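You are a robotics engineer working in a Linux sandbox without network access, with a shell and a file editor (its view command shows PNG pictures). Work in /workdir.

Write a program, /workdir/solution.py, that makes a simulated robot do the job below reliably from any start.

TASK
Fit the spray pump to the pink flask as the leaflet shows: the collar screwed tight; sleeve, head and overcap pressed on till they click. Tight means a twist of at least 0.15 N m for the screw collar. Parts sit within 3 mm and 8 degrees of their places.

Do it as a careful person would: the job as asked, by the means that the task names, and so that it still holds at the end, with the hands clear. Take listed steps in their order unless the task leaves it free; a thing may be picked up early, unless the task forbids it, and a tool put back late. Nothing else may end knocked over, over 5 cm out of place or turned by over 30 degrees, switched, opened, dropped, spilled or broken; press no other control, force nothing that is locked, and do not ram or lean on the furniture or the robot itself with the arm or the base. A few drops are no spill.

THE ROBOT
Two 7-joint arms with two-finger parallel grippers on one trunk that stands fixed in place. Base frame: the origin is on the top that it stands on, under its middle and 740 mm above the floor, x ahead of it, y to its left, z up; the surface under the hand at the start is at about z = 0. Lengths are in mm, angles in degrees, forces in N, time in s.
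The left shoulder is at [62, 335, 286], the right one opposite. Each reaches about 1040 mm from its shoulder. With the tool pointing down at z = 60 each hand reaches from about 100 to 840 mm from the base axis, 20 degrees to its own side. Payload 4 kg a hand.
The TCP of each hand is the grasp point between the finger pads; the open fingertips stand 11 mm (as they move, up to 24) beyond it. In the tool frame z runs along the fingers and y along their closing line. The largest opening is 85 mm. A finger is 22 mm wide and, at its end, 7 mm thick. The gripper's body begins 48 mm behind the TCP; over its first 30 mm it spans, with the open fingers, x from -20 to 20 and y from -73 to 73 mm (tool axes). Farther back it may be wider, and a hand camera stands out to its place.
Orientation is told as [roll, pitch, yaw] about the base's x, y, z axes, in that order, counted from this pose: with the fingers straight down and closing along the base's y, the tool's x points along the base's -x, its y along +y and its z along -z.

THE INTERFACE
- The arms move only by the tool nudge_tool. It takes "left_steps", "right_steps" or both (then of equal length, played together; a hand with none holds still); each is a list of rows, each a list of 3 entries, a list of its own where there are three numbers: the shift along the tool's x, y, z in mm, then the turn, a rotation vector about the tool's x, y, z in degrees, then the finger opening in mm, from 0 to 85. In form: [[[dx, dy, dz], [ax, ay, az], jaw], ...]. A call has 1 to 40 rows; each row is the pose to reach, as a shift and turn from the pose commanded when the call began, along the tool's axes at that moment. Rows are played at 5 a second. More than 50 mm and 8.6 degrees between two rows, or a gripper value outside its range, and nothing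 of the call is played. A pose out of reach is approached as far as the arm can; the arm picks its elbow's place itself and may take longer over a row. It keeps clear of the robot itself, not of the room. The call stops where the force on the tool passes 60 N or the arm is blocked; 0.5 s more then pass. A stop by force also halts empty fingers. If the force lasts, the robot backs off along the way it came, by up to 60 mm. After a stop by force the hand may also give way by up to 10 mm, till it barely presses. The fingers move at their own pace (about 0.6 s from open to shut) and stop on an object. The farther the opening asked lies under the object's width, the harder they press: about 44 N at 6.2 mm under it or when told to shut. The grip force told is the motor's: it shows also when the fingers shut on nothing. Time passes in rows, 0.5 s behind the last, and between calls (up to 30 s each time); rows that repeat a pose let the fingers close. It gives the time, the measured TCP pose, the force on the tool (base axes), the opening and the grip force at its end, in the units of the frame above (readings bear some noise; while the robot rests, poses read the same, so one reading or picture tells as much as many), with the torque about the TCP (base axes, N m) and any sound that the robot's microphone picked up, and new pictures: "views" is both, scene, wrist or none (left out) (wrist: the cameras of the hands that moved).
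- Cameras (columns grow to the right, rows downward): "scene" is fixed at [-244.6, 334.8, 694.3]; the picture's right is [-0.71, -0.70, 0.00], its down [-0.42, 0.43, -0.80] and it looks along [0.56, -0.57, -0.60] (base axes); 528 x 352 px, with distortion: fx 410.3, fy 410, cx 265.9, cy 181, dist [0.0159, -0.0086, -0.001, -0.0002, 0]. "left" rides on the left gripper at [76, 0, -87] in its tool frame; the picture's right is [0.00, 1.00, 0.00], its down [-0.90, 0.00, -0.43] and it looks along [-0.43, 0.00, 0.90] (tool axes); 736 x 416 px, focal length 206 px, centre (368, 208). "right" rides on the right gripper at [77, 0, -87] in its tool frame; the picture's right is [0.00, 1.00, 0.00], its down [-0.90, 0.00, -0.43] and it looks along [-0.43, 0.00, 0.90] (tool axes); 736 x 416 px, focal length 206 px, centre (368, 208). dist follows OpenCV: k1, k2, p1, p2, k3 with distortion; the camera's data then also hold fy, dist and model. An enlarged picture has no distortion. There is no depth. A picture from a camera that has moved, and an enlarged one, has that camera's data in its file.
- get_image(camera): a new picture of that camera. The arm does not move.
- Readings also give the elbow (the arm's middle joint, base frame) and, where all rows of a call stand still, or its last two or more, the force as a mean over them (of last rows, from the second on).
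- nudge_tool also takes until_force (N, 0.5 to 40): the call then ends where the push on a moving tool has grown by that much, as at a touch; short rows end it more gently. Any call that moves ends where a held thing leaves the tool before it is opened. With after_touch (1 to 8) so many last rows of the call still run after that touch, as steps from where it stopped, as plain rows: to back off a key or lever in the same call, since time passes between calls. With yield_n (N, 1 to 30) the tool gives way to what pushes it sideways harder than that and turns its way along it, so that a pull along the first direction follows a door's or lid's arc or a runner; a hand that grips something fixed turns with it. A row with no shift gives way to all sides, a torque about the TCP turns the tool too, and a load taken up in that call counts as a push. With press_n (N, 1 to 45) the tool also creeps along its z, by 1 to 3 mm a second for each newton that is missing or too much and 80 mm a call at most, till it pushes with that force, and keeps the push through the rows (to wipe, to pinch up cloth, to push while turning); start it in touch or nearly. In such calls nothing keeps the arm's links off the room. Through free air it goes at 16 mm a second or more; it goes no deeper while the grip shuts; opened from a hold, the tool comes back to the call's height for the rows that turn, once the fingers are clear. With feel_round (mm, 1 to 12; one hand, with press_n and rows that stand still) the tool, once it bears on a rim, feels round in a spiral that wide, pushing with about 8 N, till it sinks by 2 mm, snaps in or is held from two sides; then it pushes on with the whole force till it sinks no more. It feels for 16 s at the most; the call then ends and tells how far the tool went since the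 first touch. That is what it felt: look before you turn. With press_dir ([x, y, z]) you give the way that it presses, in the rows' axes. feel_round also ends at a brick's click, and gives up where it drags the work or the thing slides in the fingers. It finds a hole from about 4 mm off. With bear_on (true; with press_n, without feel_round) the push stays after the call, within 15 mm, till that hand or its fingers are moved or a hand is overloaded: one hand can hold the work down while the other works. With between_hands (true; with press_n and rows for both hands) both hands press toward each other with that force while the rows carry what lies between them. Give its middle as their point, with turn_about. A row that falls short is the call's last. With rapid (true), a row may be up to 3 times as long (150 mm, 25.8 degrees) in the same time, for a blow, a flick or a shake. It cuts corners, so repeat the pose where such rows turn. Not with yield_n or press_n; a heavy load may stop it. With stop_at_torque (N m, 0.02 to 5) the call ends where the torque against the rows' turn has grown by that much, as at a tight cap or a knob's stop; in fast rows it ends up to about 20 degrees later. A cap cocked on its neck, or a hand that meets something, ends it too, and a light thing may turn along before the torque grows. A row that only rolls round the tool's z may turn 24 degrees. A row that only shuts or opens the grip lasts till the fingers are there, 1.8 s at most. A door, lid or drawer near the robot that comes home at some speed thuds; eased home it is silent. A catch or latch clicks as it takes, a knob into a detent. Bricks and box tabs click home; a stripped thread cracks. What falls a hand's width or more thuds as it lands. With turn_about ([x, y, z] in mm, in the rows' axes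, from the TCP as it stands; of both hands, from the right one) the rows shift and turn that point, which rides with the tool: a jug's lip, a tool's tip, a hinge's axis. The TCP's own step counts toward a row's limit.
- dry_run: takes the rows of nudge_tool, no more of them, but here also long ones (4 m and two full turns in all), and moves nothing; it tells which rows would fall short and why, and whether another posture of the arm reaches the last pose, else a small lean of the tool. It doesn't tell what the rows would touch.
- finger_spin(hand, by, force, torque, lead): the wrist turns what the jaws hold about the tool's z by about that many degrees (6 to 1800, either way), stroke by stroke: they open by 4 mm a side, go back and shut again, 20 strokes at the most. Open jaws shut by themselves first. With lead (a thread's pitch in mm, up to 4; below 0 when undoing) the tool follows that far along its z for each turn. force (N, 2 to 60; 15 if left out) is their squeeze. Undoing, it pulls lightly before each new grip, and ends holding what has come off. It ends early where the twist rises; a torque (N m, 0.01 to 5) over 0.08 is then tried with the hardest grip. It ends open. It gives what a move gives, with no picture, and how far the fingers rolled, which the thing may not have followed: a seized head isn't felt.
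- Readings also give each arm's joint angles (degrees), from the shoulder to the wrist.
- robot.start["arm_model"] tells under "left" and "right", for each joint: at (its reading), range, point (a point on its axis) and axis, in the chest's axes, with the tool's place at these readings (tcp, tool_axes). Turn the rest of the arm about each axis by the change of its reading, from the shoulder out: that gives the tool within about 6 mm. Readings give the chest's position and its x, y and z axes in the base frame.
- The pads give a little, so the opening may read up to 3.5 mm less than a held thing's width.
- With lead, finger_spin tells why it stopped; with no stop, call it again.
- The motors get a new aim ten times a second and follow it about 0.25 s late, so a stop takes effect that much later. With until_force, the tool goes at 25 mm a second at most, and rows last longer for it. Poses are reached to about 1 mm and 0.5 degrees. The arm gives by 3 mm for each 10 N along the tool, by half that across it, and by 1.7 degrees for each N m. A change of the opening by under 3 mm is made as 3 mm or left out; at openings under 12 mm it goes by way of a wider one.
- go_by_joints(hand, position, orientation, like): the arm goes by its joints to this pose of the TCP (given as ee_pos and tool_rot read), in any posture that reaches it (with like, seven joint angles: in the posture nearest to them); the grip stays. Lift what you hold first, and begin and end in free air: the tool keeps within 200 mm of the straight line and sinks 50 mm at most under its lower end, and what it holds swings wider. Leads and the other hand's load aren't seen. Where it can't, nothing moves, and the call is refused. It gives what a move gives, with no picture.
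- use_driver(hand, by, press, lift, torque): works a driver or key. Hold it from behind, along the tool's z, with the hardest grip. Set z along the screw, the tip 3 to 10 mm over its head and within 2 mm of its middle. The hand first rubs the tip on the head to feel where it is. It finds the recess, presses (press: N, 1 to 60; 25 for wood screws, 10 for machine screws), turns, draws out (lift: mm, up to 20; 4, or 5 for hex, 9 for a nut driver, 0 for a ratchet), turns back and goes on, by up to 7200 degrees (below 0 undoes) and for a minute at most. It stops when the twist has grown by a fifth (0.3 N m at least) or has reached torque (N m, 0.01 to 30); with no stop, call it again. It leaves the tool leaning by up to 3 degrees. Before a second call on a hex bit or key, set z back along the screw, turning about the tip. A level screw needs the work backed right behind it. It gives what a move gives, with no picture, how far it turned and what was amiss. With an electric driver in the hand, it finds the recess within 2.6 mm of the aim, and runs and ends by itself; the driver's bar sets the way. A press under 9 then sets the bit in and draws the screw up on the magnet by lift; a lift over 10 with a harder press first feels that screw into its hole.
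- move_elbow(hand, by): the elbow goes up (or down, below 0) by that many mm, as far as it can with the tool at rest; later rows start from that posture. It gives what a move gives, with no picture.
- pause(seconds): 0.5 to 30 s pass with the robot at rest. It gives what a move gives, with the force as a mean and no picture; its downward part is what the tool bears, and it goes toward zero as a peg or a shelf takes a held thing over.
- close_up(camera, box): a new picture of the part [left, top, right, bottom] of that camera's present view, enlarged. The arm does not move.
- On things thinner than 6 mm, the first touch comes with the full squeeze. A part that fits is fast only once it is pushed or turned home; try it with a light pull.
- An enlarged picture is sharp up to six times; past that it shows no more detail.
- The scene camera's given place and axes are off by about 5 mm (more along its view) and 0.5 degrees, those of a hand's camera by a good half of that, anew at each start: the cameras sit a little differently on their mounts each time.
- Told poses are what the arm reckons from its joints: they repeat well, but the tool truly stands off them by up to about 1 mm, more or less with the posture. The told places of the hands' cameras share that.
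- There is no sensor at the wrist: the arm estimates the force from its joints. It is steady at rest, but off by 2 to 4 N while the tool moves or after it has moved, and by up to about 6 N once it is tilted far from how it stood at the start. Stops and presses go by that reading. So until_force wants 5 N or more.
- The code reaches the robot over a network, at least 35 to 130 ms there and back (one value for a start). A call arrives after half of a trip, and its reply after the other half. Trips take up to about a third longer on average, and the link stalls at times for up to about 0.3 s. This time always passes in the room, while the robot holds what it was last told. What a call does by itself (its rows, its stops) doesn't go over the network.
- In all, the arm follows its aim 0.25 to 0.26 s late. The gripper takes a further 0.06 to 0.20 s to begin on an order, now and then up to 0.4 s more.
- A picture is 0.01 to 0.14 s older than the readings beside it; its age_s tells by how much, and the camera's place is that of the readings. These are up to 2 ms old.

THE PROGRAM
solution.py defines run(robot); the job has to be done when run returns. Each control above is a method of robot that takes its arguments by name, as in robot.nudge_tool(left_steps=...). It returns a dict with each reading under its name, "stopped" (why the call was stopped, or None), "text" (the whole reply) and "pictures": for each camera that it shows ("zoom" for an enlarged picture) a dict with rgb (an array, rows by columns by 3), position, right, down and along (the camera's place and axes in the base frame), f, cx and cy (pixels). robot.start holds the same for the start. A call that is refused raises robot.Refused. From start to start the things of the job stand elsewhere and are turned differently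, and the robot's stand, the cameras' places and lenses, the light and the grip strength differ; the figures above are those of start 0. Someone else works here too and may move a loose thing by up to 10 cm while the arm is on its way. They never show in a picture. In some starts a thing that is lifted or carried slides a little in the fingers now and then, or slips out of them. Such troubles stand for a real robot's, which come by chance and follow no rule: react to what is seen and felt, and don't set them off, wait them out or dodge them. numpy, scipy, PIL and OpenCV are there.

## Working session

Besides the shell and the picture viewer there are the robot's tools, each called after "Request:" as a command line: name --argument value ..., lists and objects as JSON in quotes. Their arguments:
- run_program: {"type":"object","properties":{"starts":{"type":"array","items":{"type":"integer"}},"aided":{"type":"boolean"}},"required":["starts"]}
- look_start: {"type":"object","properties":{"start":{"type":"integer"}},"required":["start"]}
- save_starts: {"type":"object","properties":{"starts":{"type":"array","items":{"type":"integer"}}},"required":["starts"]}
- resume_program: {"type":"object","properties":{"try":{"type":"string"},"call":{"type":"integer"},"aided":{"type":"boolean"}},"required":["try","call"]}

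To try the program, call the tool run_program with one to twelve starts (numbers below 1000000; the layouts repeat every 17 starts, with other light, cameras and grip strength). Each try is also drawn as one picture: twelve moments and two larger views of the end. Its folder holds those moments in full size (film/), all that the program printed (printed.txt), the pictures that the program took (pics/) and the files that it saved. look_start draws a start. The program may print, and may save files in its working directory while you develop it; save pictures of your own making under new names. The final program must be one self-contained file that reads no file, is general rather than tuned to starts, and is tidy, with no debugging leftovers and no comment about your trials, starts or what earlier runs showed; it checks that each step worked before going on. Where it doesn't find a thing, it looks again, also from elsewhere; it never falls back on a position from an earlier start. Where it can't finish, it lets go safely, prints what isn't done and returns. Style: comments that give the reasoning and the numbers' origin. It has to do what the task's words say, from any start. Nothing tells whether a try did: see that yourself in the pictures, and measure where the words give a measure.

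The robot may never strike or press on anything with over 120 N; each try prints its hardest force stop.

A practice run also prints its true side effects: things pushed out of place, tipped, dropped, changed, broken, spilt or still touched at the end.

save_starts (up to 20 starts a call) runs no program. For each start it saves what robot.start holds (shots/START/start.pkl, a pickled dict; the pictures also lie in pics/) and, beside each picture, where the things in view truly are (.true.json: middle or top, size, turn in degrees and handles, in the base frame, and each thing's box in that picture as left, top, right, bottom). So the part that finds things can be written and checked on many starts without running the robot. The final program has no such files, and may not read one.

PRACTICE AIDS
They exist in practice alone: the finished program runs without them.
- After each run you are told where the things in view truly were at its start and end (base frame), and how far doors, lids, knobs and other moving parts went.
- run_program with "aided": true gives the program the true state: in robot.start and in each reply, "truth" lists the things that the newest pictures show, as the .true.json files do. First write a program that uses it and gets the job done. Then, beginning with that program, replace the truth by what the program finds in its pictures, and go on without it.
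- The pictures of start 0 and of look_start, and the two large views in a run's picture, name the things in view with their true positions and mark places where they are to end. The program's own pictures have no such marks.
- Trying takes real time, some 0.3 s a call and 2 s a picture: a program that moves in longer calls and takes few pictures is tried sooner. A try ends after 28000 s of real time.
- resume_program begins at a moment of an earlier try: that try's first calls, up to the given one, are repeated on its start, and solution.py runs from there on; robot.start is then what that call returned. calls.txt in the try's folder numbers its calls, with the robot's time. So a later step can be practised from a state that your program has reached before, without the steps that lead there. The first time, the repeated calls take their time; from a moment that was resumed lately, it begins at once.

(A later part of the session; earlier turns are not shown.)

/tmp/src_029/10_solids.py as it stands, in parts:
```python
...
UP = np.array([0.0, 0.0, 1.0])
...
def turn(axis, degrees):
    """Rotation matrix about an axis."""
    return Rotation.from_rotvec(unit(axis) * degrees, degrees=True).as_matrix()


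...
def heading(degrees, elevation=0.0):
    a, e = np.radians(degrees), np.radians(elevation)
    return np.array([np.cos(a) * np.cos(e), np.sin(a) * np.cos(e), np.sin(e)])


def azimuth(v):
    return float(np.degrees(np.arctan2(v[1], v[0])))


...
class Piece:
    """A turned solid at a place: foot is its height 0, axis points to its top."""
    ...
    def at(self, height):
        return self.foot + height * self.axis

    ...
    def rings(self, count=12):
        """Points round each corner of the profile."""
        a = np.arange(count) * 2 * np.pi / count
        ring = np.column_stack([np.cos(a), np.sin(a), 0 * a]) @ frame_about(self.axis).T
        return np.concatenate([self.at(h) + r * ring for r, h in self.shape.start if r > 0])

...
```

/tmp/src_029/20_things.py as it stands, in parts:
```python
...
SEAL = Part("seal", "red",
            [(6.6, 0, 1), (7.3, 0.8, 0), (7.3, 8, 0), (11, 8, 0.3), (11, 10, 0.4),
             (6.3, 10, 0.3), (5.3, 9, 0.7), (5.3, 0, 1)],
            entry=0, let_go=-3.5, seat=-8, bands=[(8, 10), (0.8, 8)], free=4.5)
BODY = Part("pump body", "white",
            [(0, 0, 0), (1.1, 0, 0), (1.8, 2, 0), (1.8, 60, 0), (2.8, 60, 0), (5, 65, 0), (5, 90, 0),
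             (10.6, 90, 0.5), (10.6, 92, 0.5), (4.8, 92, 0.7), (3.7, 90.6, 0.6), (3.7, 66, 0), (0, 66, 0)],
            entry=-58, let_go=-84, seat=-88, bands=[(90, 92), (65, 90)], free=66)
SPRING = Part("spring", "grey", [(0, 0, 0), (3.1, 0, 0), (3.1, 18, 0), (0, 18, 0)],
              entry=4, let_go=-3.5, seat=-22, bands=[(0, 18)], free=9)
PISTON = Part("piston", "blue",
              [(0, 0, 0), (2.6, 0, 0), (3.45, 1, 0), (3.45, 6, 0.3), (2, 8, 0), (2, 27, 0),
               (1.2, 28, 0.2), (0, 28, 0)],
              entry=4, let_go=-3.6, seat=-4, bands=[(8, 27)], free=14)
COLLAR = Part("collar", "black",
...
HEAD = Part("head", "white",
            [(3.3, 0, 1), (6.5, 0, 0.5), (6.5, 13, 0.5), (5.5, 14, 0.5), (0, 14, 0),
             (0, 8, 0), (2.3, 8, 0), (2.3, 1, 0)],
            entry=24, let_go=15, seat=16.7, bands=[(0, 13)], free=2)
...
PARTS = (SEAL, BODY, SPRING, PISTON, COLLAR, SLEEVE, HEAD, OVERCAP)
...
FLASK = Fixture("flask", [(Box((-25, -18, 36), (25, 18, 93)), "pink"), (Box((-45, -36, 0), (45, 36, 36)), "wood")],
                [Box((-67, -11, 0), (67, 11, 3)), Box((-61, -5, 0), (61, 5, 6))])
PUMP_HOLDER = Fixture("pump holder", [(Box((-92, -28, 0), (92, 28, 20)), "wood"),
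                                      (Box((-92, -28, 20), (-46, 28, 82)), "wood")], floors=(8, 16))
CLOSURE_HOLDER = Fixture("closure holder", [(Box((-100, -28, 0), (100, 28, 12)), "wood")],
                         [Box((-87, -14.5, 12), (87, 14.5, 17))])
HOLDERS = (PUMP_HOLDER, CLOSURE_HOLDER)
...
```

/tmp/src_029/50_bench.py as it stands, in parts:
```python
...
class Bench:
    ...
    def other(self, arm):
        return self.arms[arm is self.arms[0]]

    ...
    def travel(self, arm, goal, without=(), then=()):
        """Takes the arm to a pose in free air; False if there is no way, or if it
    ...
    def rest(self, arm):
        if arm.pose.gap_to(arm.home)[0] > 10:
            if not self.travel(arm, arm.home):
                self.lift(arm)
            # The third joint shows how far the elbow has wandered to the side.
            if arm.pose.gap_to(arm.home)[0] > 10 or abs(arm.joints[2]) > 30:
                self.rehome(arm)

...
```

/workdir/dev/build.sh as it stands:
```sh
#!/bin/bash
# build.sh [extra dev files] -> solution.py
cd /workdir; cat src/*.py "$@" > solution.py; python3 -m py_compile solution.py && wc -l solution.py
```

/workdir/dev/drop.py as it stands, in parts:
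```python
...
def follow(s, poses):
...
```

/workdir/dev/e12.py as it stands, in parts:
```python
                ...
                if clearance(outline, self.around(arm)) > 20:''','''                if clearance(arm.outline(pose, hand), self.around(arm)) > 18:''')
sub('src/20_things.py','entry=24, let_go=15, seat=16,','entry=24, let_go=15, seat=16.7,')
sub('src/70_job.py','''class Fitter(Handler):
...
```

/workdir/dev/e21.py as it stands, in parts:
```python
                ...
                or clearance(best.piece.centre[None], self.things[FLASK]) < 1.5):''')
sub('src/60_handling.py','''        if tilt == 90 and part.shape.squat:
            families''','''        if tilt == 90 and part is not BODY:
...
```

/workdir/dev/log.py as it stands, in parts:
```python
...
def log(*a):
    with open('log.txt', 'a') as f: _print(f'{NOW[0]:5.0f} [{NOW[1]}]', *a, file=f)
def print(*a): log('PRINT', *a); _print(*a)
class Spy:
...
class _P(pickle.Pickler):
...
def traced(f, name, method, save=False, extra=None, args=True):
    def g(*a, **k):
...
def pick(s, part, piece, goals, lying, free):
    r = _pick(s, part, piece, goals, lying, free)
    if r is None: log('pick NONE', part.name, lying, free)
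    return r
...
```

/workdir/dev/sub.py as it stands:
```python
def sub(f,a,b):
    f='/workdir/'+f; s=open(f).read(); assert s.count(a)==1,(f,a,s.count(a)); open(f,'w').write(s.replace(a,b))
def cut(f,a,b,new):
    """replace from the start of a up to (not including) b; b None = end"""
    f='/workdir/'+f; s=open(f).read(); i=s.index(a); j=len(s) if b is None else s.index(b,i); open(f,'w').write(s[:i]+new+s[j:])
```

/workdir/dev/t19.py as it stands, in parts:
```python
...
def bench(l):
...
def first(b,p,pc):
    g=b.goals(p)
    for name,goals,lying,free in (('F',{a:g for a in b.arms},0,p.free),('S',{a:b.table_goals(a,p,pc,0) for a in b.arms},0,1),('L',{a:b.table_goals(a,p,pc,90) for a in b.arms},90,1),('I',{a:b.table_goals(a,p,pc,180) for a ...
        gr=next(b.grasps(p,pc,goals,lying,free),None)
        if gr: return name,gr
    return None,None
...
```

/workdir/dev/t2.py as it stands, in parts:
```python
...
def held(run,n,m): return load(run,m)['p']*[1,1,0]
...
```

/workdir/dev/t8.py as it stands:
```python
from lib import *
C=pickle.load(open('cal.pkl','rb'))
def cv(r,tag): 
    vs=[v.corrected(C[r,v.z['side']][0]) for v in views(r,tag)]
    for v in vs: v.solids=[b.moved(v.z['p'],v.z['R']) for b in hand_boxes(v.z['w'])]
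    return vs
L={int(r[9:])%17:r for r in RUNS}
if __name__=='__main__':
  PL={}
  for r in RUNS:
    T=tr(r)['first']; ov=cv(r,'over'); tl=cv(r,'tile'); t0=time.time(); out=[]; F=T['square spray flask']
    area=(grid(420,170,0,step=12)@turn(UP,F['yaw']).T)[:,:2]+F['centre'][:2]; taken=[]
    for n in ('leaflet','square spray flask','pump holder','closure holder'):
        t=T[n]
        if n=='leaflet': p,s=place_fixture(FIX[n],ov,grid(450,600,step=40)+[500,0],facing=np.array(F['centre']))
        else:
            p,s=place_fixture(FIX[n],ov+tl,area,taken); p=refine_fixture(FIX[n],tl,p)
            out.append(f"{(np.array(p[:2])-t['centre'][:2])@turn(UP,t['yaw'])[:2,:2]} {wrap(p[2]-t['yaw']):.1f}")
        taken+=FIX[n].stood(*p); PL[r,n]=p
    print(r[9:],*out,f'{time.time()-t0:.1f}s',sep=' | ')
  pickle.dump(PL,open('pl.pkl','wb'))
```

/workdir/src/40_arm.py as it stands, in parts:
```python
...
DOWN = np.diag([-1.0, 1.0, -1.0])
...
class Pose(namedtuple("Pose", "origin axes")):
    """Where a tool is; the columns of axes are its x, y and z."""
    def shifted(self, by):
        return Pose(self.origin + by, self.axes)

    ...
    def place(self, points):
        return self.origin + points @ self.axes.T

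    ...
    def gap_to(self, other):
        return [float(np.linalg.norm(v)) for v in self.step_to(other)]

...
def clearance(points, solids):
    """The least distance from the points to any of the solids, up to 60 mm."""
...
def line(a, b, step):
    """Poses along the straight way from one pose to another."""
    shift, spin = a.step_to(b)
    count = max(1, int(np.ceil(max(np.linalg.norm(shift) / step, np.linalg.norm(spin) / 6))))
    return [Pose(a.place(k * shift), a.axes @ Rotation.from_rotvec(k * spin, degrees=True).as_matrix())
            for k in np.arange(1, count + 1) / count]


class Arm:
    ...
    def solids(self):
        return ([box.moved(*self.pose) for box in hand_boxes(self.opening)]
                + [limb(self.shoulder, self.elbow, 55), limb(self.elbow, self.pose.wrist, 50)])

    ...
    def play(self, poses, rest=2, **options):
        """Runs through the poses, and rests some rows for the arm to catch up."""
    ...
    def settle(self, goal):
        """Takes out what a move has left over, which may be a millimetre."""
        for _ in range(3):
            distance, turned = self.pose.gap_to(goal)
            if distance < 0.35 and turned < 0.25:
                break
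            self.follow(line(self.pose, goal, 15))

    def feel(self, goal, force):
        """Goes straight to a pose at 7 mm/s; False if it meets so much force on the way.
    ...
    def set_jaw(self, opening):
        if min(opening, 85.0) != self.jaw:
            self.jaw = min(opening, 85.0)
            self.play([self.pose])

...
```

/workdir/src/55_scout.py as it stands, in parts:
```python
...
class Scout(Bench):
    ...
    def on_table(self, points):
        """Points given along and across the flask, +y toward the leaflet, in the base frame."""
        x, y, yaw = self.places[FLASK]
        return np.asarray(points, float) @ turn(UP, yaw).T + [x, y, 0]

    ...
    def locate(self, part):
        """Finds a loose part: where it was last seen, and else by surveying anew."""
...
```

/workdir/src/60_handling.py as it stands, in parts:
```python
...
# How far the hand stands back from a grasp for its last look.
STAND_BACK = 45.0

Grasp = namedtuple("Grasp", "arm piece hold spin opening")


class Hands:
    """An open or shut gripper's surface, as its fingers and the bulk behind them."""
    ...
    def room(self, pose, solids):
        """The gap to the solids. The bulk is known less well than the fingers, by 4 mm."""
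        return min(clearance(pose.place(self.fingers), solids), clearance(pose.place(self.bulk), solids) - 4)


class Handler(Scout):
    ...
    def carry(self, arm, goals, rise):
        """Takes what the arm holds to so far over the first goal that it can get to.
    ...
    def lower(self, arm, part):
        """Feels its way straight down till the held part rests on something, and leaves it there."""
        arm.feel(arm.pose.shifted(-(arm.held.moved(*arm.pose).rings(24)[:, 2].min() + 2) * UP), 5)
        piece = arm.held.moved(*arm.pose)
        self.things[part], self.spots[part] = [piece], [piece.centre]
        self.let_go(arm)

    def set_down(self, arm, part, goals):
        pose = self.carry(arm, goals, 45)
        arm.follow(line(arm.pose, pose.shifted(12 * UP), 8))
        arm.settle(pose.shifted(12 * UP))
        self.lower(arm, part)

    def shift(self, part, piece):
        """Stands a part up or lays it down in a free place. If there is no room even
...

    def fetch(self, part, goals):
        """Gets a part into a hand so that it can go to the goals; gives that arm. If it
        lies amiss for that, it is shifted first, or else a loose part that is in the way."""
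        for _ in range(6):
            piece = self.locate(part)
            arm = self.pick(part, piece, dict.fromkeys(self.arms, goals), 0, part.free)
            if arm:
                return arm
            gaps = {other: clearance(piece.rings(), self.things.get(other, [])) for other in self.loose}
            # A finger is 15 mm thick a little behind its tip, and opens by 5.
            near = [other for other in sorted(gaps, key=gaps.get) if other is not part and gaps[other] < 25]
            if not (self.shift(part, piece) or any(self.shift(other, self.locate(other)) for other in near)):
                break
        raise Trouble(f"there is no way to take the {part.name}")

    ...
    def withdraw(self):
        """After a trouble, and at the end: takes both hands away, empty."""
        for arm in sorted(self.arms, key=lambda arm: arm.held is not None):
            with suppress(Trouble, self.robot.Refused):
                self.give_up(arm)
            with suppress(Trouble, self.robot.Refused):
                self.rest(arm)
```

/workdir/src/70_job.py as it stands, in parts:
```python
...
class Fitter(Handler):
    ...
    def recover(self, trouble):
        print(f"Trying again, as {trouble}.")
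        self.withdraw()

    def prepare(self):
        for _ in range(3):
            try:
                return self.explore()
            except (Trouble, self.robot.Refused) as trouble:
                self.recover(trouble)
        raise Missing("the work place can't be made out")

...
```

```bash
cd /workdir; for s in 7 4 2 15; do echo == $s; grep -E "GRIP|take |RAISED|pick NONE|SHIFT.*False|MISSING|limit" runs/039_start$s/log.txt | sed -E 's/ +/ /g; s/\[ /[/g; s/([0-9])\. /\1 /g; s/\.0([],])/\1/g; s/^ ?([0-9]+) \[[0-9]+\]/\1/' | awk '/GRIP/{g=$4" "$5" tip"$7" Fz"$NF; next}{print substr($0,1,150), "|", g; g=""}' ; done
```

```text
== 7
184 take piston G(left held<[-8.77 0 38.13] ax[0.71 0 -0.71]> spin186 open17) -> None w4.1 ([736.1 -15.2 86.7] t45.1 y-84) T[738, -37, 67] tilt2 z[53, | 4.0 4.1 tip24.9 Fz-0.6]
226 sharpen right piston <[321.9 59.74 3.88] ax[0.25 0.97 -0.07]> RAISED Trouble('the piston has been moved') T[310, 146, 3] tilt94 z[-2, 8] | 
226 take piston G(right held<[-17.5 0 22.88] ax[1 0 -0.]> spin180 open17) RAISED Trouble('the piston has been moved') T[310, 146, 3] tilt94 z[-2, 8] | 
321 take piston G(left held<[8.55 14 21.89] ax[0 -1 0.]> spin18 open38) -> None w27.6 ([312.2 147.1 64.8] t18.4 y-37) T[311, 147, 41] tilt93 z[36, 45] | 28.0 27.6 tip1.8 Fz2.5]
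365 take piston G(left held<[-0 14 20.89] ax[0 -1 0.]> spin0 open38) -> None w28.0 ([510.4 103.8 59.5] t0.1 y-28) T[511, 104, 39] tilt93 z[34, 43]  | 28.0 28.0 tip-2.0 Fz1.5]
409 take piston G(left held<[-0 14 20.89] ax[0 -1 0.]> spin0 open38) -> None w28.0 ([454.6 98.9 59 ] t0.1 y-31) T[451, 101, 38] tilt94 z[34, 43]  | 28.0 28.0 tip-2.0 Fz2.9]
461 take piston G(right held<[-17.5 0 21.72] ax[1 0 -0.]> spin180 open17) -> None w4.1 ([450 105.9 61.2] t0.5 y60) T[446, 101, 40] tilt91 z[36, 44]  | 4.0 4.1 tip-0.1 Fz-1.3]
465 carry right [72] 45 RAISED Trouble('there is no way to carry the part') | 
465 set_down right piston [72] RAISED Trouble('there is no way to carry the part') T[455, -348, 381] tilt91 z[377, 385] | 
466 carry right [72] 45 RAISED Trouble('there is no way to carry the part') | 
466 set_down right piston [72] RAISED Trouble('there is no way to carry the part') T[455, -348, 381] tilt91 z[377, 385] | 
466 carry right [36] 45 RAISED Trouble('there is no way to carry the part') | 
466 set_down right piston [36] RAISED Trouble('there is no way to carry the part') T[455, -348, 381] tilt91 z[377, 385] | 
790 MISSING | 
815 pick NONE spring 90 1 | 
815 SHIFT spring 0 False | 
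825 pick NONE spring 90 1 | 
825 SHIFT spring 1 False | 
830 pick NONE spring 90 1 | 
830 SHIFT spring 2 False | 
836 pick NONE spring 90 1 | 
836 SHIFT spring 3 False | 
== 4
161 take piston G(right held<[8.77 0 38.13] ax[-0.71 0 -0.71]> spin258 open17) -> None w4.0 ([265 161.9 85.7] t45.1 y-12) T[243, 166, 67] tilt0 z[53,  | 4.0 4.0 tip24.0 Fz1.1]
220 take piston G(right held<[-0 14 21.89] ax[0 -1 0.]> spin354 open38) RAISED Trouble('the right hand did not get where it should (the held thing lef | 28.0 27.6 tip-0.7 Fz9.7]
258 take piston G(left held<[8.55 -14 21.89] ax[0 1 0.]> spin342 open38) -> None w27.9 ([353.7 149.8 64.5] t18.0 y-92) T[355, 148, 40] tilt94 z[35, 46 | 28.0 27.9 tip1.8 Fz1.7]
326 take piston G(left held<[-17.5 0 22.88] ax[1 0 -0.]> spin180 open17) -> None w3.6 ([143.4 -154.9 63.2] t3.1 y-163) T[149, -153, 41] tilt93 z[36, 4 | 4.0 3.6 tip0.5 Fz-1.1]
387 take piston G(left held<[-0 -14 20.89] ax[0 1 0.]> spin0 open38) -> None w27.9 ([149.4 -152.2 59.6] t0.1 y12) T[150, -152, 39] tilt93 z[33, 44]  | 28.0 27.9 tip-1.6 Fz1.8]
450 take piston G(left held<[-0 -14 21.89] ax[0 1 0.]> spin6 open38) -> None w27.9 ([147.5 -148.7 60.5] t6.0 y-90) T[148, -150, 39] tilt94 z[33, 44]  | 28.0 27.9 tip-0.8 Fz1.6]
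490 pick NONE piston 90 1 | 
490 SHIFT piston 6 False | 
527 take spring G(left held<[2.73 0 32.68] ax[-0.71 0 -0.71]> spin18 open16) -> None w6.4 ([323 311.5 61.6] t44.9 y108) T[329, 293, 46] tilt2 z[37, 55 | 6.2 6.4 tip0.4 Fz-1.3]
580 take spring G(right held<[-0 9 21.72] ax[0 -1 0.]> spin0 open28) -> None w17.9 ([389.6 119.4 61.9] t0.2 y-11) T[389, 119, 39] tilt90 z[35, 43]  | 18.0 17.9 tip0.1 Fz2.6]
700 take spring G(right held<[-0 9 22.72] ax[0 -1 0.]> spin354 open28) -> None w17.9 ([357.9 147.2 63 ] t5.7 y50) T[360, 149, 40] tilt90 z[36, 44]  | 18.0 17.9 tip1.9 Fz2.3]
762 take spring G(right held<[-0 -9 22.72] ax[0 1 0.]> spin6 open28) -> None w17.9 ([357.2 145.6 62.5] t6.2 y49) T[359, 147, 40] tilt90 z[37, 44]  | 18.0 17.9 tip0.6 Fz0.5]
== 2
159 take piston G(right held<[8.77 0 38.13] ax[-0.71 0 -0.71]> spin168 open17) -> None w3.9 ([284.1 113.8 85.9] t45.1 y-102) T[287, 134, 67] tilt0 z[5 | 4.0 3.9 tip24.5 Fz0.4]
198 sharpen left piston <[479.39 90.88 3.45] ax[-0.76 0.65 -0 ]> RAISED Trouble('the piston has been moved') T[483, 36, 3] tilt94 z[-2, 8] | 
198 take piston G(left held<[17.5 0 21.72] ax[-1 0 -0.]> spin0 open17) RAISED Trouble('the piston has been moved') T[483, 36, 3] tilt94 z[-2, 8] | 
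279 take piston G(right held<[-0 14 20.89] ax[0 -1 0.]> spin0 open38) -> None w28.1 ([486.1 36.9 60.4] t0.2 y36) T[483, 36, 39] tilt94 z[34, 44]  | 28.0 28.1 tip-1.3 Fz4.9]
332 take piston G(right held<[-0 14 20.89] ax[0 -1 0.]> spin0 open38) -> None w28.1 ([470.2 100.3 59.7] t0.4 y49) T[468, 98, 38] tilt93 z[33, 43]  | 28.0 28.1 tip-1.3 Fz5.1]
384 take piston G(right held<[-0 14 20.89] ax[0 -1 0.]> spin0 open38) -> None w28.1 ([470.7 100.2 60.2] t0.2 y50) T[468, 98, 39] tilt93 z[34, 44]  | 28.0 28.1 tip-1.4 Fz5.8]
437 take piston G(right held<[-0 14 20.89] ax[0 -1 0.]> spin0 open38) -> None w28.1 ([471.9 99.3 60.3] t0.1 y52) T[469, 97, 39] tilt93 z[34, 44]  | 28.0 28.1 tip-1.3 Fz5.5]
460 pick NONE piston 90 1 | 
460 SHIFT piston 6 False | 
583 take spring G(left held<[-10.39 0 18.18] ax[0.5 0 0.87]> spin72 open16) -> None w6.5 ([442 23.4 65.1] t29.9 y18) T[423, 17, 46] tilt3 z[37, 55]  | 6.2 6.5 tip4.0 Fz1.4]
639 take spring G(left held<[-0 9 21.72] ax[0 -1 0.]> spin0 open28) -> None w17.9 ([500.1 311.1 62.1] t0.3 y-33) T[500, 311, 41] tilt90 z[36, 45]  | 18.0 17.9 tip0.6 Fz1.8]
688 take spring G(left held<[-0 9 21.72] ax[0 -1 0.]> spin0 open28) -> None w17.9 ([500.8 310 61.8] t0.2 y-10) T[500, 311, 40] tilt90 z[36, 45]  | 18.0 17.9 tip0.1 Fz2.2]
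736 take spring G(left held<[-0 9 21.72] ax[0 -1 0.]> spin0 open28) -> None w17.9 ([500.8 310.8 62.2] t0.2 y-9) T[500, 311, 40] tilt90 z[36, 45]  | 18.0 17.9 tip1.0 Fz-0.1]
== 15
158 take piston G(right held<[-8.77 0 38.13] ax[0.71 0 -0.71]> spin54 open17) -> None w4.0 ([359.9 221.9 86.3] t45.1 y144) T[343, 234, 67] tilt0 z[53, | 4.0 4.0 tip24.8 Fz0.3]
209 sharpen right piston <[206.04 200.5 3.45] ax[-0.25 -0.97 -0 ]> RAISED Trouble('the piston has been moved') T[248, 133, 3] tilt94 z[-3, 8] | 
209 take piston G(right held<[17.5 0 21.72] ax[-1 0 -0.]> spin0 open17) RAISED Trouble('the piston has been moved') T[248, 133, 3] tilt94 z[-3, 8] | 
305 take piston G(right held<[-0 14 20.89] ax[0 -1 0.]> spin0 open38) -> None w28.0 ([247.7 133.1 59.7] t0.0 y147) T[248, 133, 39] tilt94 z[33, 44]  | 28.0 28.0 tip-1.5 Fz3.1]
362 take piston G(right held<[-0 14 20.89] ax[0 -1 0.]> spin0 open38) -> None w28.0 ([199 129.9 59.6] t0.1 y71) T[198, 127, 39] tilt94 z[34, 44]  | 28.0 28.0 tip-1.7 Fz3.5]
416 take piston G(right held<[-0 14 21.89] ax[0 -1 0.]> spin0 open38) -> None w28.0 ([196.3 127.4 61 ] t1.9 y67) T[197, 127, 40] tilt93 z[35, 44]  | 28.0 28.0 tip-1.0 Fz2.3]
473 take piston G(right held<[-0 14 20.89] ax[0 -1 0.]> spin0 open38) -> None w28.0 ([198.3 134 59.9] t0.2 y69) T[197, 131, 39] tilt93 z[34, 44]  | 28.0 28.0 tip-1.6 Fz2.9]
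522 take piston G(left held<[8.55 -14 21.89] ax[0 1 0.]> spin342 open38) -> None w28.0 ([193.7 131 64.5] t18.2 y-107) T[195, 130, 40] tilt93 z[35, 45] | 28.0 28.0 tip1.9 Fz1.5]
574 take spring G(right held<[2.73 0 32.68] ax[-0.71 0 -0.71]> spin180 open16) -> None w6.4 ([435.7 214.9 61.4] t44.8 y-90) T[436, 237, 45] tilt3 z[36 | 6.2 6.4 tip0.5 Fz1.2]
630 take spring G(left held<[8.9 9 21.72] ax[0 -1 0.]> spin24 open28) -> None w17.9 ([198.6 189.7 63.2] t24.1 y-91) T[199, 191, 40] tilt90 z[35, 44]  | 18.0 17.9 tip2.1 Fz1.2]
680 take spring G(left held<[-0 9 21.72] ax[0 -1 0.]> spin0 open28) -> None w17.9 ([497.5 460.3 61.8] t0.1 y9) T[498, 461, 40] tilt90 z[36, 44]  | 18.0 17.9 tip0.4 Fz-0.1]
720 take spring G(left held<[-0 9 22.72] ax[0 -1 0.]> spin0 open28) -> None w17.6 ([497.7 465 64.7] t6.8 y10) T[498, 462, 41] tilt90 z[37, 45]  | 18.0 17.6 tip2.6 Fz]
```

```bash
cd /workdir; W=170 dev/L 039_start2 440 460 "colour|rehome|YAW|recognise" | head -20;  W=170 dev/L 039_start4 470 490 "colour|rehome|YAW|recognise" | head; W=170 dev/L 039_start15 158 210 "colour|rehome|recognise|dry_run"
```

```text
 446 [297] [469.4 100 24 ] F[-2.3 -0.6 6 ]
 449 [299] set_down right piston [72] -> None T[466, 97, 3] tilt93 z[-2, 8] 
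 449 [299] SHIFT piston 5 True
 460 [307] examine piston [470.38 98.97 3.35] -> <[477.23 88.3 5.94] ax[-0.7 0.7 -0.15]> T[466, 97, 3] tilt93 z[-2, 8] 
 460 [307] pick NONE piston 90 1
 460 [307] SHIFT piston 6 False
 480 [292] examine piston [150.05 -150.51 3.38] -> <[161.52 -146.64 3.78] ax[-0.95 -0.32 -0.06]> T[148, -151, 3] tilt94 z[-2, 8] 
 480 [293] ! dry_run right hand would fall short: row 24, 25 (row 24: joint 6, 7 at its end (1 is at the shoulder); short by 11.0 mm and 121.0 degrees; another posture of
 490 [295] pick NONE piston 90 1
 490 [295] SHIFT piston 6 False
 158 [105] take piston G(right held<[-8.77 0 38.13] ax[0.71 0 -0.71]> spin54 open17) -> None w4.0 ([359.9 221.9 86.3] t45.1 y144) T[343, 234, 67] tilt0 z[53, 81] 
 158 [107] YAW pump piston -10.0 [198, 187, 47] 90
 166 [107] carry right [72] 45 -> ([195.65 168.91 24.36] t44.9 y-100) 
 166 [108] YAW pump piston -10.0 [199, 188, 16] 90
 168 [109] YAW pump piston -11.0 [199, 188, 15] 90
 169 [110] YAW pump piston -10.0 [199, 188, 15] 90
 171 [112] YAW pump piston -10.0 [199, 188, 4] 90
 175 [113] ! nudge_tool stopped in row 3 (right hand): the force on the tool changed by as much as was asked; the commanded pose now lies on the row's line, as far along 
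 175 [114] YAW pump piston -14.0 [203, 187, 3] 94
 178 [115] set_down right piston [72] -> None T[203, 187, 3] tilt94 z[-2, 8] 
 178 [115] SHIFT piston 0 True
 196 [123] examine piston [198.9 189.88 4.23] -> <[206.04 200.5 3.45] ax[-0.25 -0.97 -0 ]> T[203, 187, 3] tilt94 z[-2, 8] 
 204 [127] YAW pump piston -29.0 [248, 133, 3] 94
 209 [128] sharpen right piston <[206.04 200.5 3.45] ax[-0.25 -0.97 -0 ]> RAISED Trouble('the piston has been moved') T[248, 133, 3] tilt94 z[-3, 8]
 209 [128] take piston G(right held<[17.5 0 21.72] ax[-1 0 -0.]> spin0 open17) RAISED Trouble('the piston has been moved') T[248, 133, 3] tilt94 z[-3, 8]
 209 [128] PRINT Trying again, as the piston has been moved.
```

```bash
cd /workdir; cat > dev/e22.py <<'E'
from sub import *
sub('src/60_handling.py','''        pose = self.carry(arm, goals, 45)
        arm.follow(line(arm.pose, pose.shifted(12 * UP), 8))
        arm.settle(pose.shifted(12 * UP))
        self.lower(arm, part)''','''        # The fingertips may have come to reach as low as the part itself.
        pose = self.carry(arm, [(goal.shifted(3 * UP), spin) for goal, spin in goals], 42).shifted(9 * UP)
        arm.follow(line(arm.pose, pose, 8))
        arm.settle(pose)
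        self.lower(arm, part)''')
E
cd dev; python3 e22.py; cat > t62.py <<'E'
from t19 import *
def case(l,p,pc):
    b,P=bench(l)
    for q in PARTS[:PARTS.index(p)]: b.loose.remove(q); b.things[q]=[Piece(q.shape,b.rim+q.seat*UP)]
    b.things[p]=[pc]; t0=time.time(); n,g=first(b,p,pc)
    print(l,p.name,n,g and (g.arm.side,g.hold.held.foot,g.hold.held.axis,g.spin),round(time.time()-t0), {q.name:round(clearance(pc.rings(),b.things[q])) for q in b.things if q is not p and hasattr(q,'name') and clearance(pc.rings(),b.things[q])<50})
case(0,SPRING,Piece(SPRING.shape,[350.36,-78.09,3.1],[.16,.99,0]))
case(15,PISTON,Piece(PISTON.shape,[388.4,199.92,3.45],[-.86,.51,0]))
E
OMP_NUM_THREADS=1 python3 t62.py
```

```text
0 spring L ('left', array([-8.9 , -9.  , 22.72]), array([0., 1., 0.]), 0) 10 {'flask': 11}
15 piston None None 8 {'flask': 39, 'pump holder': 3}
```

```bash
cd /workdir/dev; python3 - <<'E'
from sub import *
sub('src/20_things.py','bands=[(8, 27)], free=14)','bands=[(8, 27), (1, 6)], free=14)')
E
cat > t63.py <<'E'
import sys
from t19 import *
def job(a):
    seed,pi=a; rng=np.random.default_rng(seed); p=PARTS[pi]; l=int(rng.integers(17)); b,P=bench(l)
    for q in PARTS[:pi]: b.loose.remove(q); b.things[q]=[Piece(q.shape,b.rim+q.seat*UP)]
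    fix=[x for f in (FLASK,*HOLDERS) for x in b.things.get(f,[])]
    while 1:
        o=b.on_table([rng.uniform(-300,300),rng.uniform(-100,100),0])
        el={SEAL:30,BODY:6,PISTON:-3.5}.get(p,0)
        pc=Piece(p.shape,o,heading(rng.uniform(0,360),el)); pc=pc.shifted(-UP*pc.rings(24)[:,2].min())
        pts=np.concatenate([pc.rings(16),[pc.at(h) for h in np.linspace(0,p.shape.high,9)]])
        c=clearance(pts,fix)
        if 0.2<c<6 and clearance(pts,b.solids([p]))>0.2: break
    b.things[p]=[pc]; n,g=first(b,p,pc)
    return p.name,l,n or 'NONE',round(c,1),pc.foot.round(1),pc.axis.round(2),{q.name:round(clearance(pts,b.things[q])) for q in b.things if q is not p and hasattr(q,'name') and clearance(pts,b.things[q])<30}
if __name__=='__main__':
    from multiprocessing import Pool
    import collections; C=collections.Counter()
    with Pool(2) as Q:
        for r in Q.imap(job,[(s*8+int(c),int(c)) for c in sys.argv[1] for s in range(int(sys.argv[2]))]):
            C[r[0],r[2]]+=1
            if r[2]=='NONE': print(*r,flush=True)
    print(sorted(C.items()))
E
export OMP_NUM_THREADS=1; python3 t62.py; timeout 560 python3 t63.py 23 24
```

```text
0 spring L ('left', array([-8.9 , -9.  , 22.72]), array([0., 1., 0.]), 0) 10 {'flask': 11}
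15 piston L ('left', array([ 3.5 ,  0.  , 21.84]), array([-1.,  0., -0.]), 0) 7 {'flask': 39, 'pump holder': 3}
spring 14 NONE 2.2 [270.9 285.7   3.1] [0.3  0.95 0.  ] {'pump holder': 2}
spring 13 NONE 3.4 [ 245.2 -193.9    3.1] [ 0.6 -0.8  0. ] {'closure holder': 3}
spring 14 NONE 5.8 [360.9 248.5   3.1] [0.45 0.89 0.  ] {'pump holder': 6}
spring 13 NONE 4.7 [245.3  42.8   3.1] [ 0.64 -0.77  0.  ] {'flask': 5}
spring 8 NONE 5.7 [ 248.6 -177.9    3.1] [0.26 0.97 0.  ] {'closure holder': 6, 'head': 12}
spring 3 NONE 2.0 [318.    0.3   3.1] [-0.88  0.48  0.  ] {'flask': 2, 'overcap': 13}
spring 2 NONE 0.3 [ 379.1 -115.     3.1] [-0.92  0.4   0.  ] {'flask': 0}
spring 14 NONE 2.4 [369.  -12.9   3.1] [0.67 0.75 0.  ] {'flask': 2}
piston 0 NONE 3.4 [269.  182.4   3.8] [ 0.13 -0.99 -0.06] {'pump holder': 3}
piston 1 NONE 1.6 [ 182.6 -187.8    3.8] [ 0.99 -0.13 -0.06] {'closure holder': 2, 'overcap': 8}
piston 12 NONE 3.1 [324.3 105.8   3.8] [-0.82 -0.57 -0.06] {'flask': 3}
piston 16 NONE 3.1 [ 275.6 -211.7    3.8] [ 0.15 -0.99 -0.06] {'closure holder': 3}
piston 0 NONE 1.1 [ 249.  -107.8    3.8] [ 0.45 -0.89 -0.06] {'flask': 1}
piston 7 NONE 5.2 [822.3 -71.8   3.8] [ 0.9   0.43 -0.06] {'pump holder': 5}
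piston 0 NONE 0.4 [ 280.1 -217.1    3.8] [ 0.87  0.5  -0.06] {'closure holder': 0}
[(('piston', 'F'), 6), (('piston', 'L'), 11), (('piston', 'NONE'), 7), (('spring', 'F'), 12), (('spring', 'L'), 4), (('spring', 'NONE'), 8)]
```

```bash
cd /workdir/dev; export OMP_NUM_THREADS=1; timeout 575 python3 t63.py 01456 10
```

```text
seal 14 NONE 1.2 [328.3 147.3   5.9] [ 0.67 -0.55  0.5 ] {'flask': 17, 'pump holder': 1, 'piston': 24}
seal 12 NONE 3.3 [276.8 216.2   5.9] [-0.41  0.76  0.5 ] {'pump holder': 3, 'piston': 27}
seal 6 NONE 5.3 [196.3 -98.1   5.9] [-0.34 -0.8   0.5 ] {'flask': 10, 'pump holder': 5}
seal 14 NONE 3.7 [371.6 210.1   5.9] [ 0.72 -0.49  0.5 ] {'pump holder': 4}
seal 16 NONE 4.8 [289.5 159.4   5.9] [ 0.63 -0.59  0.5 ] {'flask': 28, 'pump holder': 5, 'piston': 26}
pump body 0 NONE 1.1 [ 212.5 -141.7    1.6] [0.44 0.89 0.1 ] {'flask': 1}
head 7 NONE 5.6 [307.5 -76.6   6.5] [-0.46 -0.89  0.  ] {'closure holder': 6, 'overcap': 5}
head 13 NONE 0.3 [276.1 304.    6.5] [-0.91 -0.42  0.  ] {'pump holder': 0}
head 5 NONE 1.2 [342.3 -34.7   6.5] [0.62 0.78 0.  ] {'flask': 1}
[(('collar', 'F'), 7), (('collar', 'L'), 3), (('head', 'F'), 3), (('head', 'L'), 4), (('head', 'NONE'), 3), (('pump body', 'F'), 9), (('pump body', 'NONE'), 1), (('seal', 'F'), 4), (('seal', 'L'), 1), (('seal', 'NONE'), 5), (('sleeve', 'F'), 7), (('sleeve', 'L'), 3)]
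```

```bash
cd /workdir/dev; cat > e23.py <<'E'
from sub import *
sub('src/60_handling.py','''    def fetch(self, part, goals):
        """Gets a part into a hand so that it can go to the goals; gives that arm. If it
        lies amiss for that, it is shifted first, or else a loose part that is in the way."""
        for _ in range(6):''','''    def strokes(self, part, piece):
        """Straight strokes that push a part into the open with the back of a shut
        finger, as their costs, arms, first poses and ways."""
        hands, solids, rings = Hands(0), self.solids([part]), piece.rings()
        for bearing in range(0, 360, 5):
            way, lengths = heading(bearing), np.arange(0, 170, 8)
            gaps = np.array([clearance(rings + length * way, solids) for length in lengths])
            length = lengths[np.argmax(gaps > FINGER_ROOM)]
            if length == 0 or gaps[lengths <= length].min() < max(min(gaps[0], 1) - 0.5, -1.5):
                continue
            behind = piece.centre + (((rings - piece.centre) @ way).min() - 18) * way
            for aside, lean, yaw in itertools.product((0, -4, 4, -8, 8), (0, -15, 15), (90, -90)):
                pose = Pose(behind + aside * heading(bearing + 90), turn(way, lean) @ turn(UP, bearing + yaw) @ DOWN)
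                pose = pose.shifted((rings[:, 2].min() + 1.2 - pose.place(hands.fingers)[:, 2].min()) * UP)
                poses = [pose] + line(pose, pose.shifted(length * way), 12)
                if all(hands.room(each, solids) > 1.5 for each in poses):
                    for arm in self.arms:
                        strain = max(map(arm.strain, poses + [pose.shifted(STAND_BACK * UP)]))
                        if strain < np.inf:
                            yield strain + length / 40 + abs(aside) / 4 + abs(lean) / 15, arm, pose, (length + 3) * way

    def sweep(self, part, piece):
        """Pushes a part away from what keeps the fingers from it. False if there is no room for that."""
        for _, arm, pose, way in sorted(self.strokes(part, piece), key=lambda stroke: stroke[0])[:24]:
            self.rest(self.other(arm))
            arm.set_jaw(0)
            if self.travel(arm, pose.shifted(STAND_BACK * UP), then=[pose, pose.shifted(way)]):
                # Touching the table a little early does no harm.
                if arm.feel(pose, 7) or arm.pose.gap_to(pose)[0] < 2.5:
                    arm.feel(pose.shifted(way), 8)
                    piece = piece.shifted(arm.pose.origin - pose.origin)
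                self.things[part], self.spots[part] = [piece], [piece.centre]
                arm.play(line(arm.pose, arm.pose.shifted(STAND_BACK * UP), 8))
                return True
        return False

    def fetch(self, part, goals):
        """Gets a part into a hand so that it can go to the goals; gives that arm. If it lies
        amiss for that, it is shifted first, or a loose part that is in the way, or else swept."""
        for _ in range(6):''')
sub('src/60_handling.py','''            # A finger is 15 mm thick a little behind its tip, and opens by 5.
            near = [other for other in sorted(gaps, key=gaps.get) if other is not part and gaps[other] < 25]
            if not (self.shift(part, piece) or any(self.shift(other, self.locate(other)) for other in near)):
                break''','''            near = [other for other in sorted(gaps, key=gaps.get) if other is not part and gaps[other] < FINGER_ROOM]
            if not (self.shift(part, piece) or any(self.shift(other, self.locate(other)) for other in near)
                    or self.sweep(part, piece)):
                break''')
sub('src/60_handling.py','''STAND_BACK = 45.0
''','''STAND_BACK = 45.0
# A finger is 15 mm thick a little behind its tip and opens by 5; this leaves 5 to spare.
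FINGER_ROOM = 25.0
''')
E
python3 e23.py; sed -i 's/    b.things\[p\]=\[pc\]; n,g=first(b,p,pc)/    b.things[p]=[pc]; t0=time.time(); S=sorted(b.strokes(p,pc),key=lambda s:s[0]); t0=time.time()-t0\n    n,g=("S%d"%min(len(S),1),None) if len(sys.argv)>3 else first(b,p,pc)\n    if len(sys.argv)>3: print(p.name,l,round(c,1),len(S),S and (round(S[0][0],1),S[0][1].side,S[0][3].round(),round(S[0][2].tilt)),round(t0),flush=True)/' t63.py; export OMP_NUM_THREADS=1; timeout 500 python3 t63.py 0236 12 s | cut -c1-120
```

```text
seal 14 1.2 6 (np.float64(3.1), 'right', array([82., 14.,  0.]), 0) 1
seal 12 3.3 157 (np.float64(1.3), 'right', array([-42.,  29.,   0.]), 0) 2
seal 9 5.5 30 (np.float64(0.8), 'left', array([ 0., 27.,  0.]), 0) 1
seal 6 5.3 6 (np.float64(4.3), 'left', array([  0., 107.,   0.]), 15) 1
seal 14 3.7 27 (np.float64(2.9), 'right', array([ 26., -70.,   0.]), 0) 1
seal 9 5.4 65 (np.float64(3.8), 'right', array([ -9., -99.,   0.]), 15) 1
seal 2 5.9 70 (np.float64(2.2), 'left', array([-37.,  21.,   0.]), 0) 2
seal 8 3.0 0 [] 1
seal 6 4.4 140 (np.float64(1.1), 'left', array([43.,  0.,  0.]), 0) 2
seal 16 4.8 58 (np.float64(1.2), 'right', array([-49.,  13.,   0.]), 0) 2
seal 15 2.4 0 [] 1
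seal 8 1.7 11 (np.float64(3.3), 'left', array([ 0., 51.,  0.]), 15) 1
spring 14 2.2 0 [] 1
spring 13 3.4 67 (np.float64(3.8), 'left', array([  -0., -107.,    0.]), 15) 1
spring 15 1.6 17 (np.float64(3.8), 'left', array([ 6., 67.,  0.]), 0) 1
spring 1 2.9 9 (np.float64(4.7), 'right', array([57., 81.,  0.]), 0) 1
spring 14 5.8 2 (np.float64(5.1), 'right', array([ 0., 83.,  0.]), 0) 1
spring 1 3.4 6 (np.float64(4.7), 'right', array([57., 81.,  0.]), 0) 1
spring 13 4.7 8 (np.float64(5.2), 'right', array([ -5., -59.,   0.]), 15) 1
spring 8 5.7 0 [] 1
spring 3 2.0 0 [] 0
spring 16 2.9 11 (np.float64(5.2), 'left', array([ -52., -111.,    0.]), 0) 1
spring 12 5.8 0 [] 1
spring 11 4.1 178 (np.float64(1.1), 'left', array([-43.,   4.,   0.]), 0) 2
piston 13 2.7 182 (np.float64(1.2), 'right', array([30., 30.,  0.]), 0) 2
piston 2 1.8 0 [] 1
piston 10 2.2 0 [] 1
piston 1 1.6 0 [] 1
piston 0 3.4 0 [] 1
piston 8 1.9 12 (np.float64(4.8), 'right', array([ 0., 83.,  0.]), 15) 1
piston 6 5.9 7 (np.float64(3.2), 'left', array([44., 25.,  0.]), 0) 1
piston 13 3.8 20 (np.float64(2.9), 'right', array([-53.,  53.,   0.]), 0) 1
piston 13 3.1 48 (np.float64(2.4), 'left', array([51., 29.,  0.]), 0) 1
piston 12 3.1 0 [] 1
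piston 11 5.9 151 (np.float64(3.1), 'left', array([ 62., 107.,   0.]), 0) 2
head 7 5.6 0 [] 0
head 2 1.9 23 (np.float64(2.6), 'right', array([ -5., -59.,   0.]), 0) 1
piston 12 3.2 224 (np.float64(0.7), 'right', array([-27.,   2.,   0.]), 0) 2
head 13 0.3 0 [] 1
head 4 2.1 12 (np.float64(3.5), 'right', array([-58., -10.,   0.]), 0) 1
head 1 3.7 185 (np.float64(2.0), 'right', array([-22., -27.,   0.]), 0) 2
head 8 5.1 5 (np.float64(5.8), 'right', array([-21.,  80.,   0.]), 15) 1
head 5 1.2 4 (np.float64(4.7), 'right', array([ 0., 67.,  0.]), 15) 1
head 7 1.4 112 (np.float64(3.1), 'right', array([-25., -53.,   0.]), 0) 2
head 10 4.6 14 (np.float64(4.2), 'right', array([-21.,  80.,   0.]), 0) 1
head 16 1.3 21 (np.float64(2.4), 'right', array([-57.,  15.,   0.]), 0) 1
head 12 5.3 224 (np.float64(0.9), 'right', array([35.,  0.,  0.]), 0) 3
head 0 2.5 65 (np.float64(3.0), 'right', array([-50.,  -9.,   0.]), 0) 2
[(('head', 'S0'), 2), (('head', 'S1'), 10), (('piston', 'S0'), 5), (('piston', 'S1'), 7), (('seal', 'S0'), 2), (('seal',
```

```bash
cd /workdir/dev; cat > e24.py <<'E'
from sub import *
cut('src/60_handling.py','    def strokes(self','    def sweep(self','''    def strokes(self, part, piece):
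        """Straight strokes that push a part toward the open with the back of a shut
        finger, as their costs, arms, first poses and ways."""
        hands, solids, rings = Hands(0), self.solids([part]), piece.rings()
        lengths = np.arange(0, 170, 12)
        for bearing in range(0, 360, 5):
            way = heading(bearing)
            gaps = np.array([clearance(rings + length * way, solids) for length in lengths])
            # The part may graze what it lies against, but not be driven into it.
            free = np.minimum.accumulate(gaps) > np.clip(gaps[0], -1, 1) - 0.5
            costs = lengths / 40 - np.minimum(gaps, FINGER_ROOM) / 4
            behind = piece.centre + (((rings - piece.centre) @ way).min() - 18) * way
            for aside, lean, yaw in itertools.product((0, -4, 4, -8, 8), (0, -15, 15), (90, -90)):
                pose = Pose(behind + aside * heading(bearing + 90), turn(way, lean) @ turn(UP, bearing + yaw) @ DOWN)
                pose = pose.shifted((rings[:, 2].min() + 1.2 - pose.place(hands.fingers)[:, 2].min()) * UP)
                poses = list(itertools.takewhile(lambda each: hands.room(each, solids) > 1.5,
                                                 (pose.shifted(length * way) for length in lengths[free])))
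                # Even a short push, which gains no room, turns the part another way.
                for arm in self.arms if len(poses) > 2 else ():
                    last = 2 + np.argmin(costs[2:len(poses)])
                    strain = max(map(arm.strain, (pose.shifted(STAND_BACK * UP), pose, poses[last])))
                    if strain < np.inf:
                        yield strain + costs[last] + abs(aside) / 4 + abs(lean) / 15, arm, pose, lengths[last] * way

''')
E
python3 e24.py; export OMP_NUM_THREADS=1; timeout 500 python3 t63.py 0236 12 s | sed 's/np.float64//; s/array//' | cut -c1-100 | awk '{printf "%s;  ", $0; if (NR%2==0) print ""}'
```

```text
seal 14 1.2 17 ((-3.0), 'right', ([83., 15.,  0.]), 0) 2;  seal 12 3.3 146 ((-5.0), 'right', ([-39.,  28.,   0.]), 0) 3;  
seal 6 5.3 40 ((-1.9), 'left', ([ 0., 96.,  0.]), 15) 2;  seal 9 5.5 185 ((-5.4), 'left', ([ 0., 24.,  0.]), 0) 3;  
seal 14 3.7 85 ((-3.3), 'right', ([ 25., -68.,   0.]), 0) 3;  seal 9 5.4 191 ((-2.7), 'left', ([-15., -83.,   0.]), 0) 3;  
seal 2 5.9 111 ((-3.9), 'left', ([-31.,  18.,   0.]), 0) 3;  seal 8 3.0 0 [] 2;  
seal 6 4.4 316 ((-5.3), 'left', ([36.,  0.,  0.]), 0) 5;  seal 15 2.4 0 [] 2;  
seal 16 4.8 91 ((-5.0), 'right', ([-46.,  12.,   0.]), 0) 3;  seal 8 1.7 35 ((-3.0), 'left', ([ 0., 48.,  0.]), 15) 2;  
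spring 14 2.2 2 ((3.4), 'right', ([  6., -23.,   0.]), 15) 2;  spring 13 3.4 97 ((-2.3), 'left', ([  -0., -108.,    0.]), 15) 2;  
spring 15 1.6 65 ((-3.1), 'right', ([ 0., 60.,  0.]), 0) 3;  spring 14 5.8 23 ((-1.0), 'right', ([-5., 60.,  0.]), 0) 2;  
spring 1 2.9 72 ((-1.6), 'right', ([55., 79.,  0.]), 0) 2;  spring 1 3.4 87 ((-1.7), 'right', ([-12., -46.,   0.]), 0) 2;  
spring 13 4.7 14 ((-0.9), 'right', ([ -5., -60.,   0.]), 15) 2;  spring 8 5.7 0 [] 2;  
spring 16 2.9 37 ((-1.1), 'left', ([ -51., -109.,    0.]), 0) 2;  spring 3 2.0 0 [] 2;  
spring 12 5.8 0 [] 2;  spring 11 4.1 345 ((-5.2), 'left', ([-36.,   3.,   0.]), 0) 4;  
piston 13 2.7 364 ((-5.1), 'right', ([23., 28.,  0.]), 0) 5;  piston 2 1.8 0 [] 2;  
piston 10 2.2 9 ((1.2), 'right', ([-12., 131.,   0.]), 15) 2;  piston 0 3.4 0 [] 1;  
piston 1 1.6 0 [] 2;  piston 8 1.9 12 ((-1.4), 'right', ([ -0., -72.,   0.]), 15) 2;  
piston 6 5.9 40 ((-3.0), 'left', ([42., 24.,  0.]), 0) 3;  piston 13 3.8 108 ((-3.4), 'right', ([-51.,  51.,   0.]), 0) 3;  
piston 13 3.1 167 ((-3.7), 'left', ([49., 34.,  0.]), 0) 3;  piston 11 5.9 260 ((-3.1), 'left', ([-13., -71.,   0.]), 0) 3;  
piston 12 3.1 0 [] 2;  head 7 5.6 0 [] 2;  
head 2 1.9 52 ((-3.5), 'right', ([ -5., -60.,   0.]), 0) 2;  piston 12 3.2 377 ((-5.6), 'right', ([-24.,   2.,   0.]), 0) 4;  
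head 13 0.3 0 [] 1;  head 4 2.1 27 ((-2.9), 'right', ([-47.,  -8.,   0.]), 0) 2;  
head 1 3.7 198 ((-4.2), 'right', ([35.,  9.,  0.]), 0) 4;  head 8 5.1 14 ((-0.2), 'right', ([-7., 84.,  0.]), 15) 1;  
head 5 1.2 6 ((-1.6), 'right', ([ 0., 60.,  0.]), 15) 2;  head 10 4.6 24 ((-2.0), 'right', ([-22.,  81.,   0.]), 0) 2;  
head 7 1.4 135 ((-3.0), 'left', ([-6., 35.,  0.]), 15) 3;  head 16 1.3 21 ((-3.7), 'right', ([-58.,  16.,   0.]), 0) 2;  
head 12 5.3 364 ((-5.3), 'right', ([36., -3.,  0.]), 0) 4;  head 0 2.5 154 ((-3.2), 'right', ([-47.,  -8.,   0.]), 0) 3;  
[(('head', 'S0'), 2), (('head', 'S1'), 10), (('piston', 'S0'), 4), (('piston', 'S1'), 8), (('seal', ;  
```

```bash
cd /workdir/dev; cat > sweep.py <<'E'

# ---- DEV: pushes parts against the stand, and sweeps them out again
Fitter.sweep = traced(Fitter.sweep, 'sweep', True)
def run(robot):
    f = Fitter(Spy(robot)); rng = np.random.default_rng()
    f.prepare()
    def wall_spot(part):
        best = None
        for fx, half, xs in ((FLASK, 36, (-15, 0, 15)), (PUMP_HOLDER, 28, (0, 30, 60)), (CLOSURE_HOLDER, 28, (-60, 0, 60))):
            x, y, yaw = f.places[fx]
            for a in xs:
                for s in (1, -1):
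                    n = s * heading(yaw + 90); w = np.array([x, y, 0]) + a * heading(yaw) + half * n
                    c = clearance(np.array([w + 55 * n + 5 * UP, w + 85 * n + 5 * UP]), f.solids([part])) + rng.uniform(0, 4)
                    if best is None or c > best[0]: best = c, w, n
        return best[1:]
    for part in (SPRING, PISTON, HEAD, SEAL):
        try:
            piece = f.locate(part); w, n = wall_spot(part); sh = part.shape; spot = w + 50 * n
            goals = [(Piece(sh, spot + sh.radius * UP - sh.middle * heading(b), heading(b)), spin) for b in range(0, 360, 20) for spin in (0, 180)]
            arm = f.pick(part, piece, dict.fromkeys(f.arms, goals), 90, 1)
            if arm: f.set_down(arm, part, goals)
            piece = f.locate(part); rings = piece.rings(); way = -n
            def strokes(p, pc):
                behind = piece.centre + (((rings - piece.centre) @ way).min() - 18) * way
                for arm in f.arms:
                    for yaw in (90, -90):
                        pose = Pose(behind * [1, 1, 0] + 25.3 * UP, turn(UP, azimuth(way) + yaw) @ DOWN)
                        if Hands(0).room(pose, f.solids([part])) > 2: yield arm.strain(pose), arm, pose, (((rings - w) @ n).min() + 1) * way
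            if clearance(rings, f.solids([part])) > 8 and np.linalg.norm(piece.centre - spot) < 40:
                f.strokes = strokes; log('TOWALL', f.sweep(part, piece)); del f.strokes
            for k in range(2):
                piece = f.locate(part); log('GAP', part.name, round(clearance(piece.rings(), f.solids([part])), 1))
                if k == 0: f.sweep(part, piece)
        except (Trouble, robot.Refused) as t: f.__dict__.pop('strokes', None); f.recover(t)
        except Missing as t: log('MISSING')
    f.withdraw()
E
cd ..; dev/build.sh dev/log.py dev/sweep.py
```

```text
2513 solution.py
```

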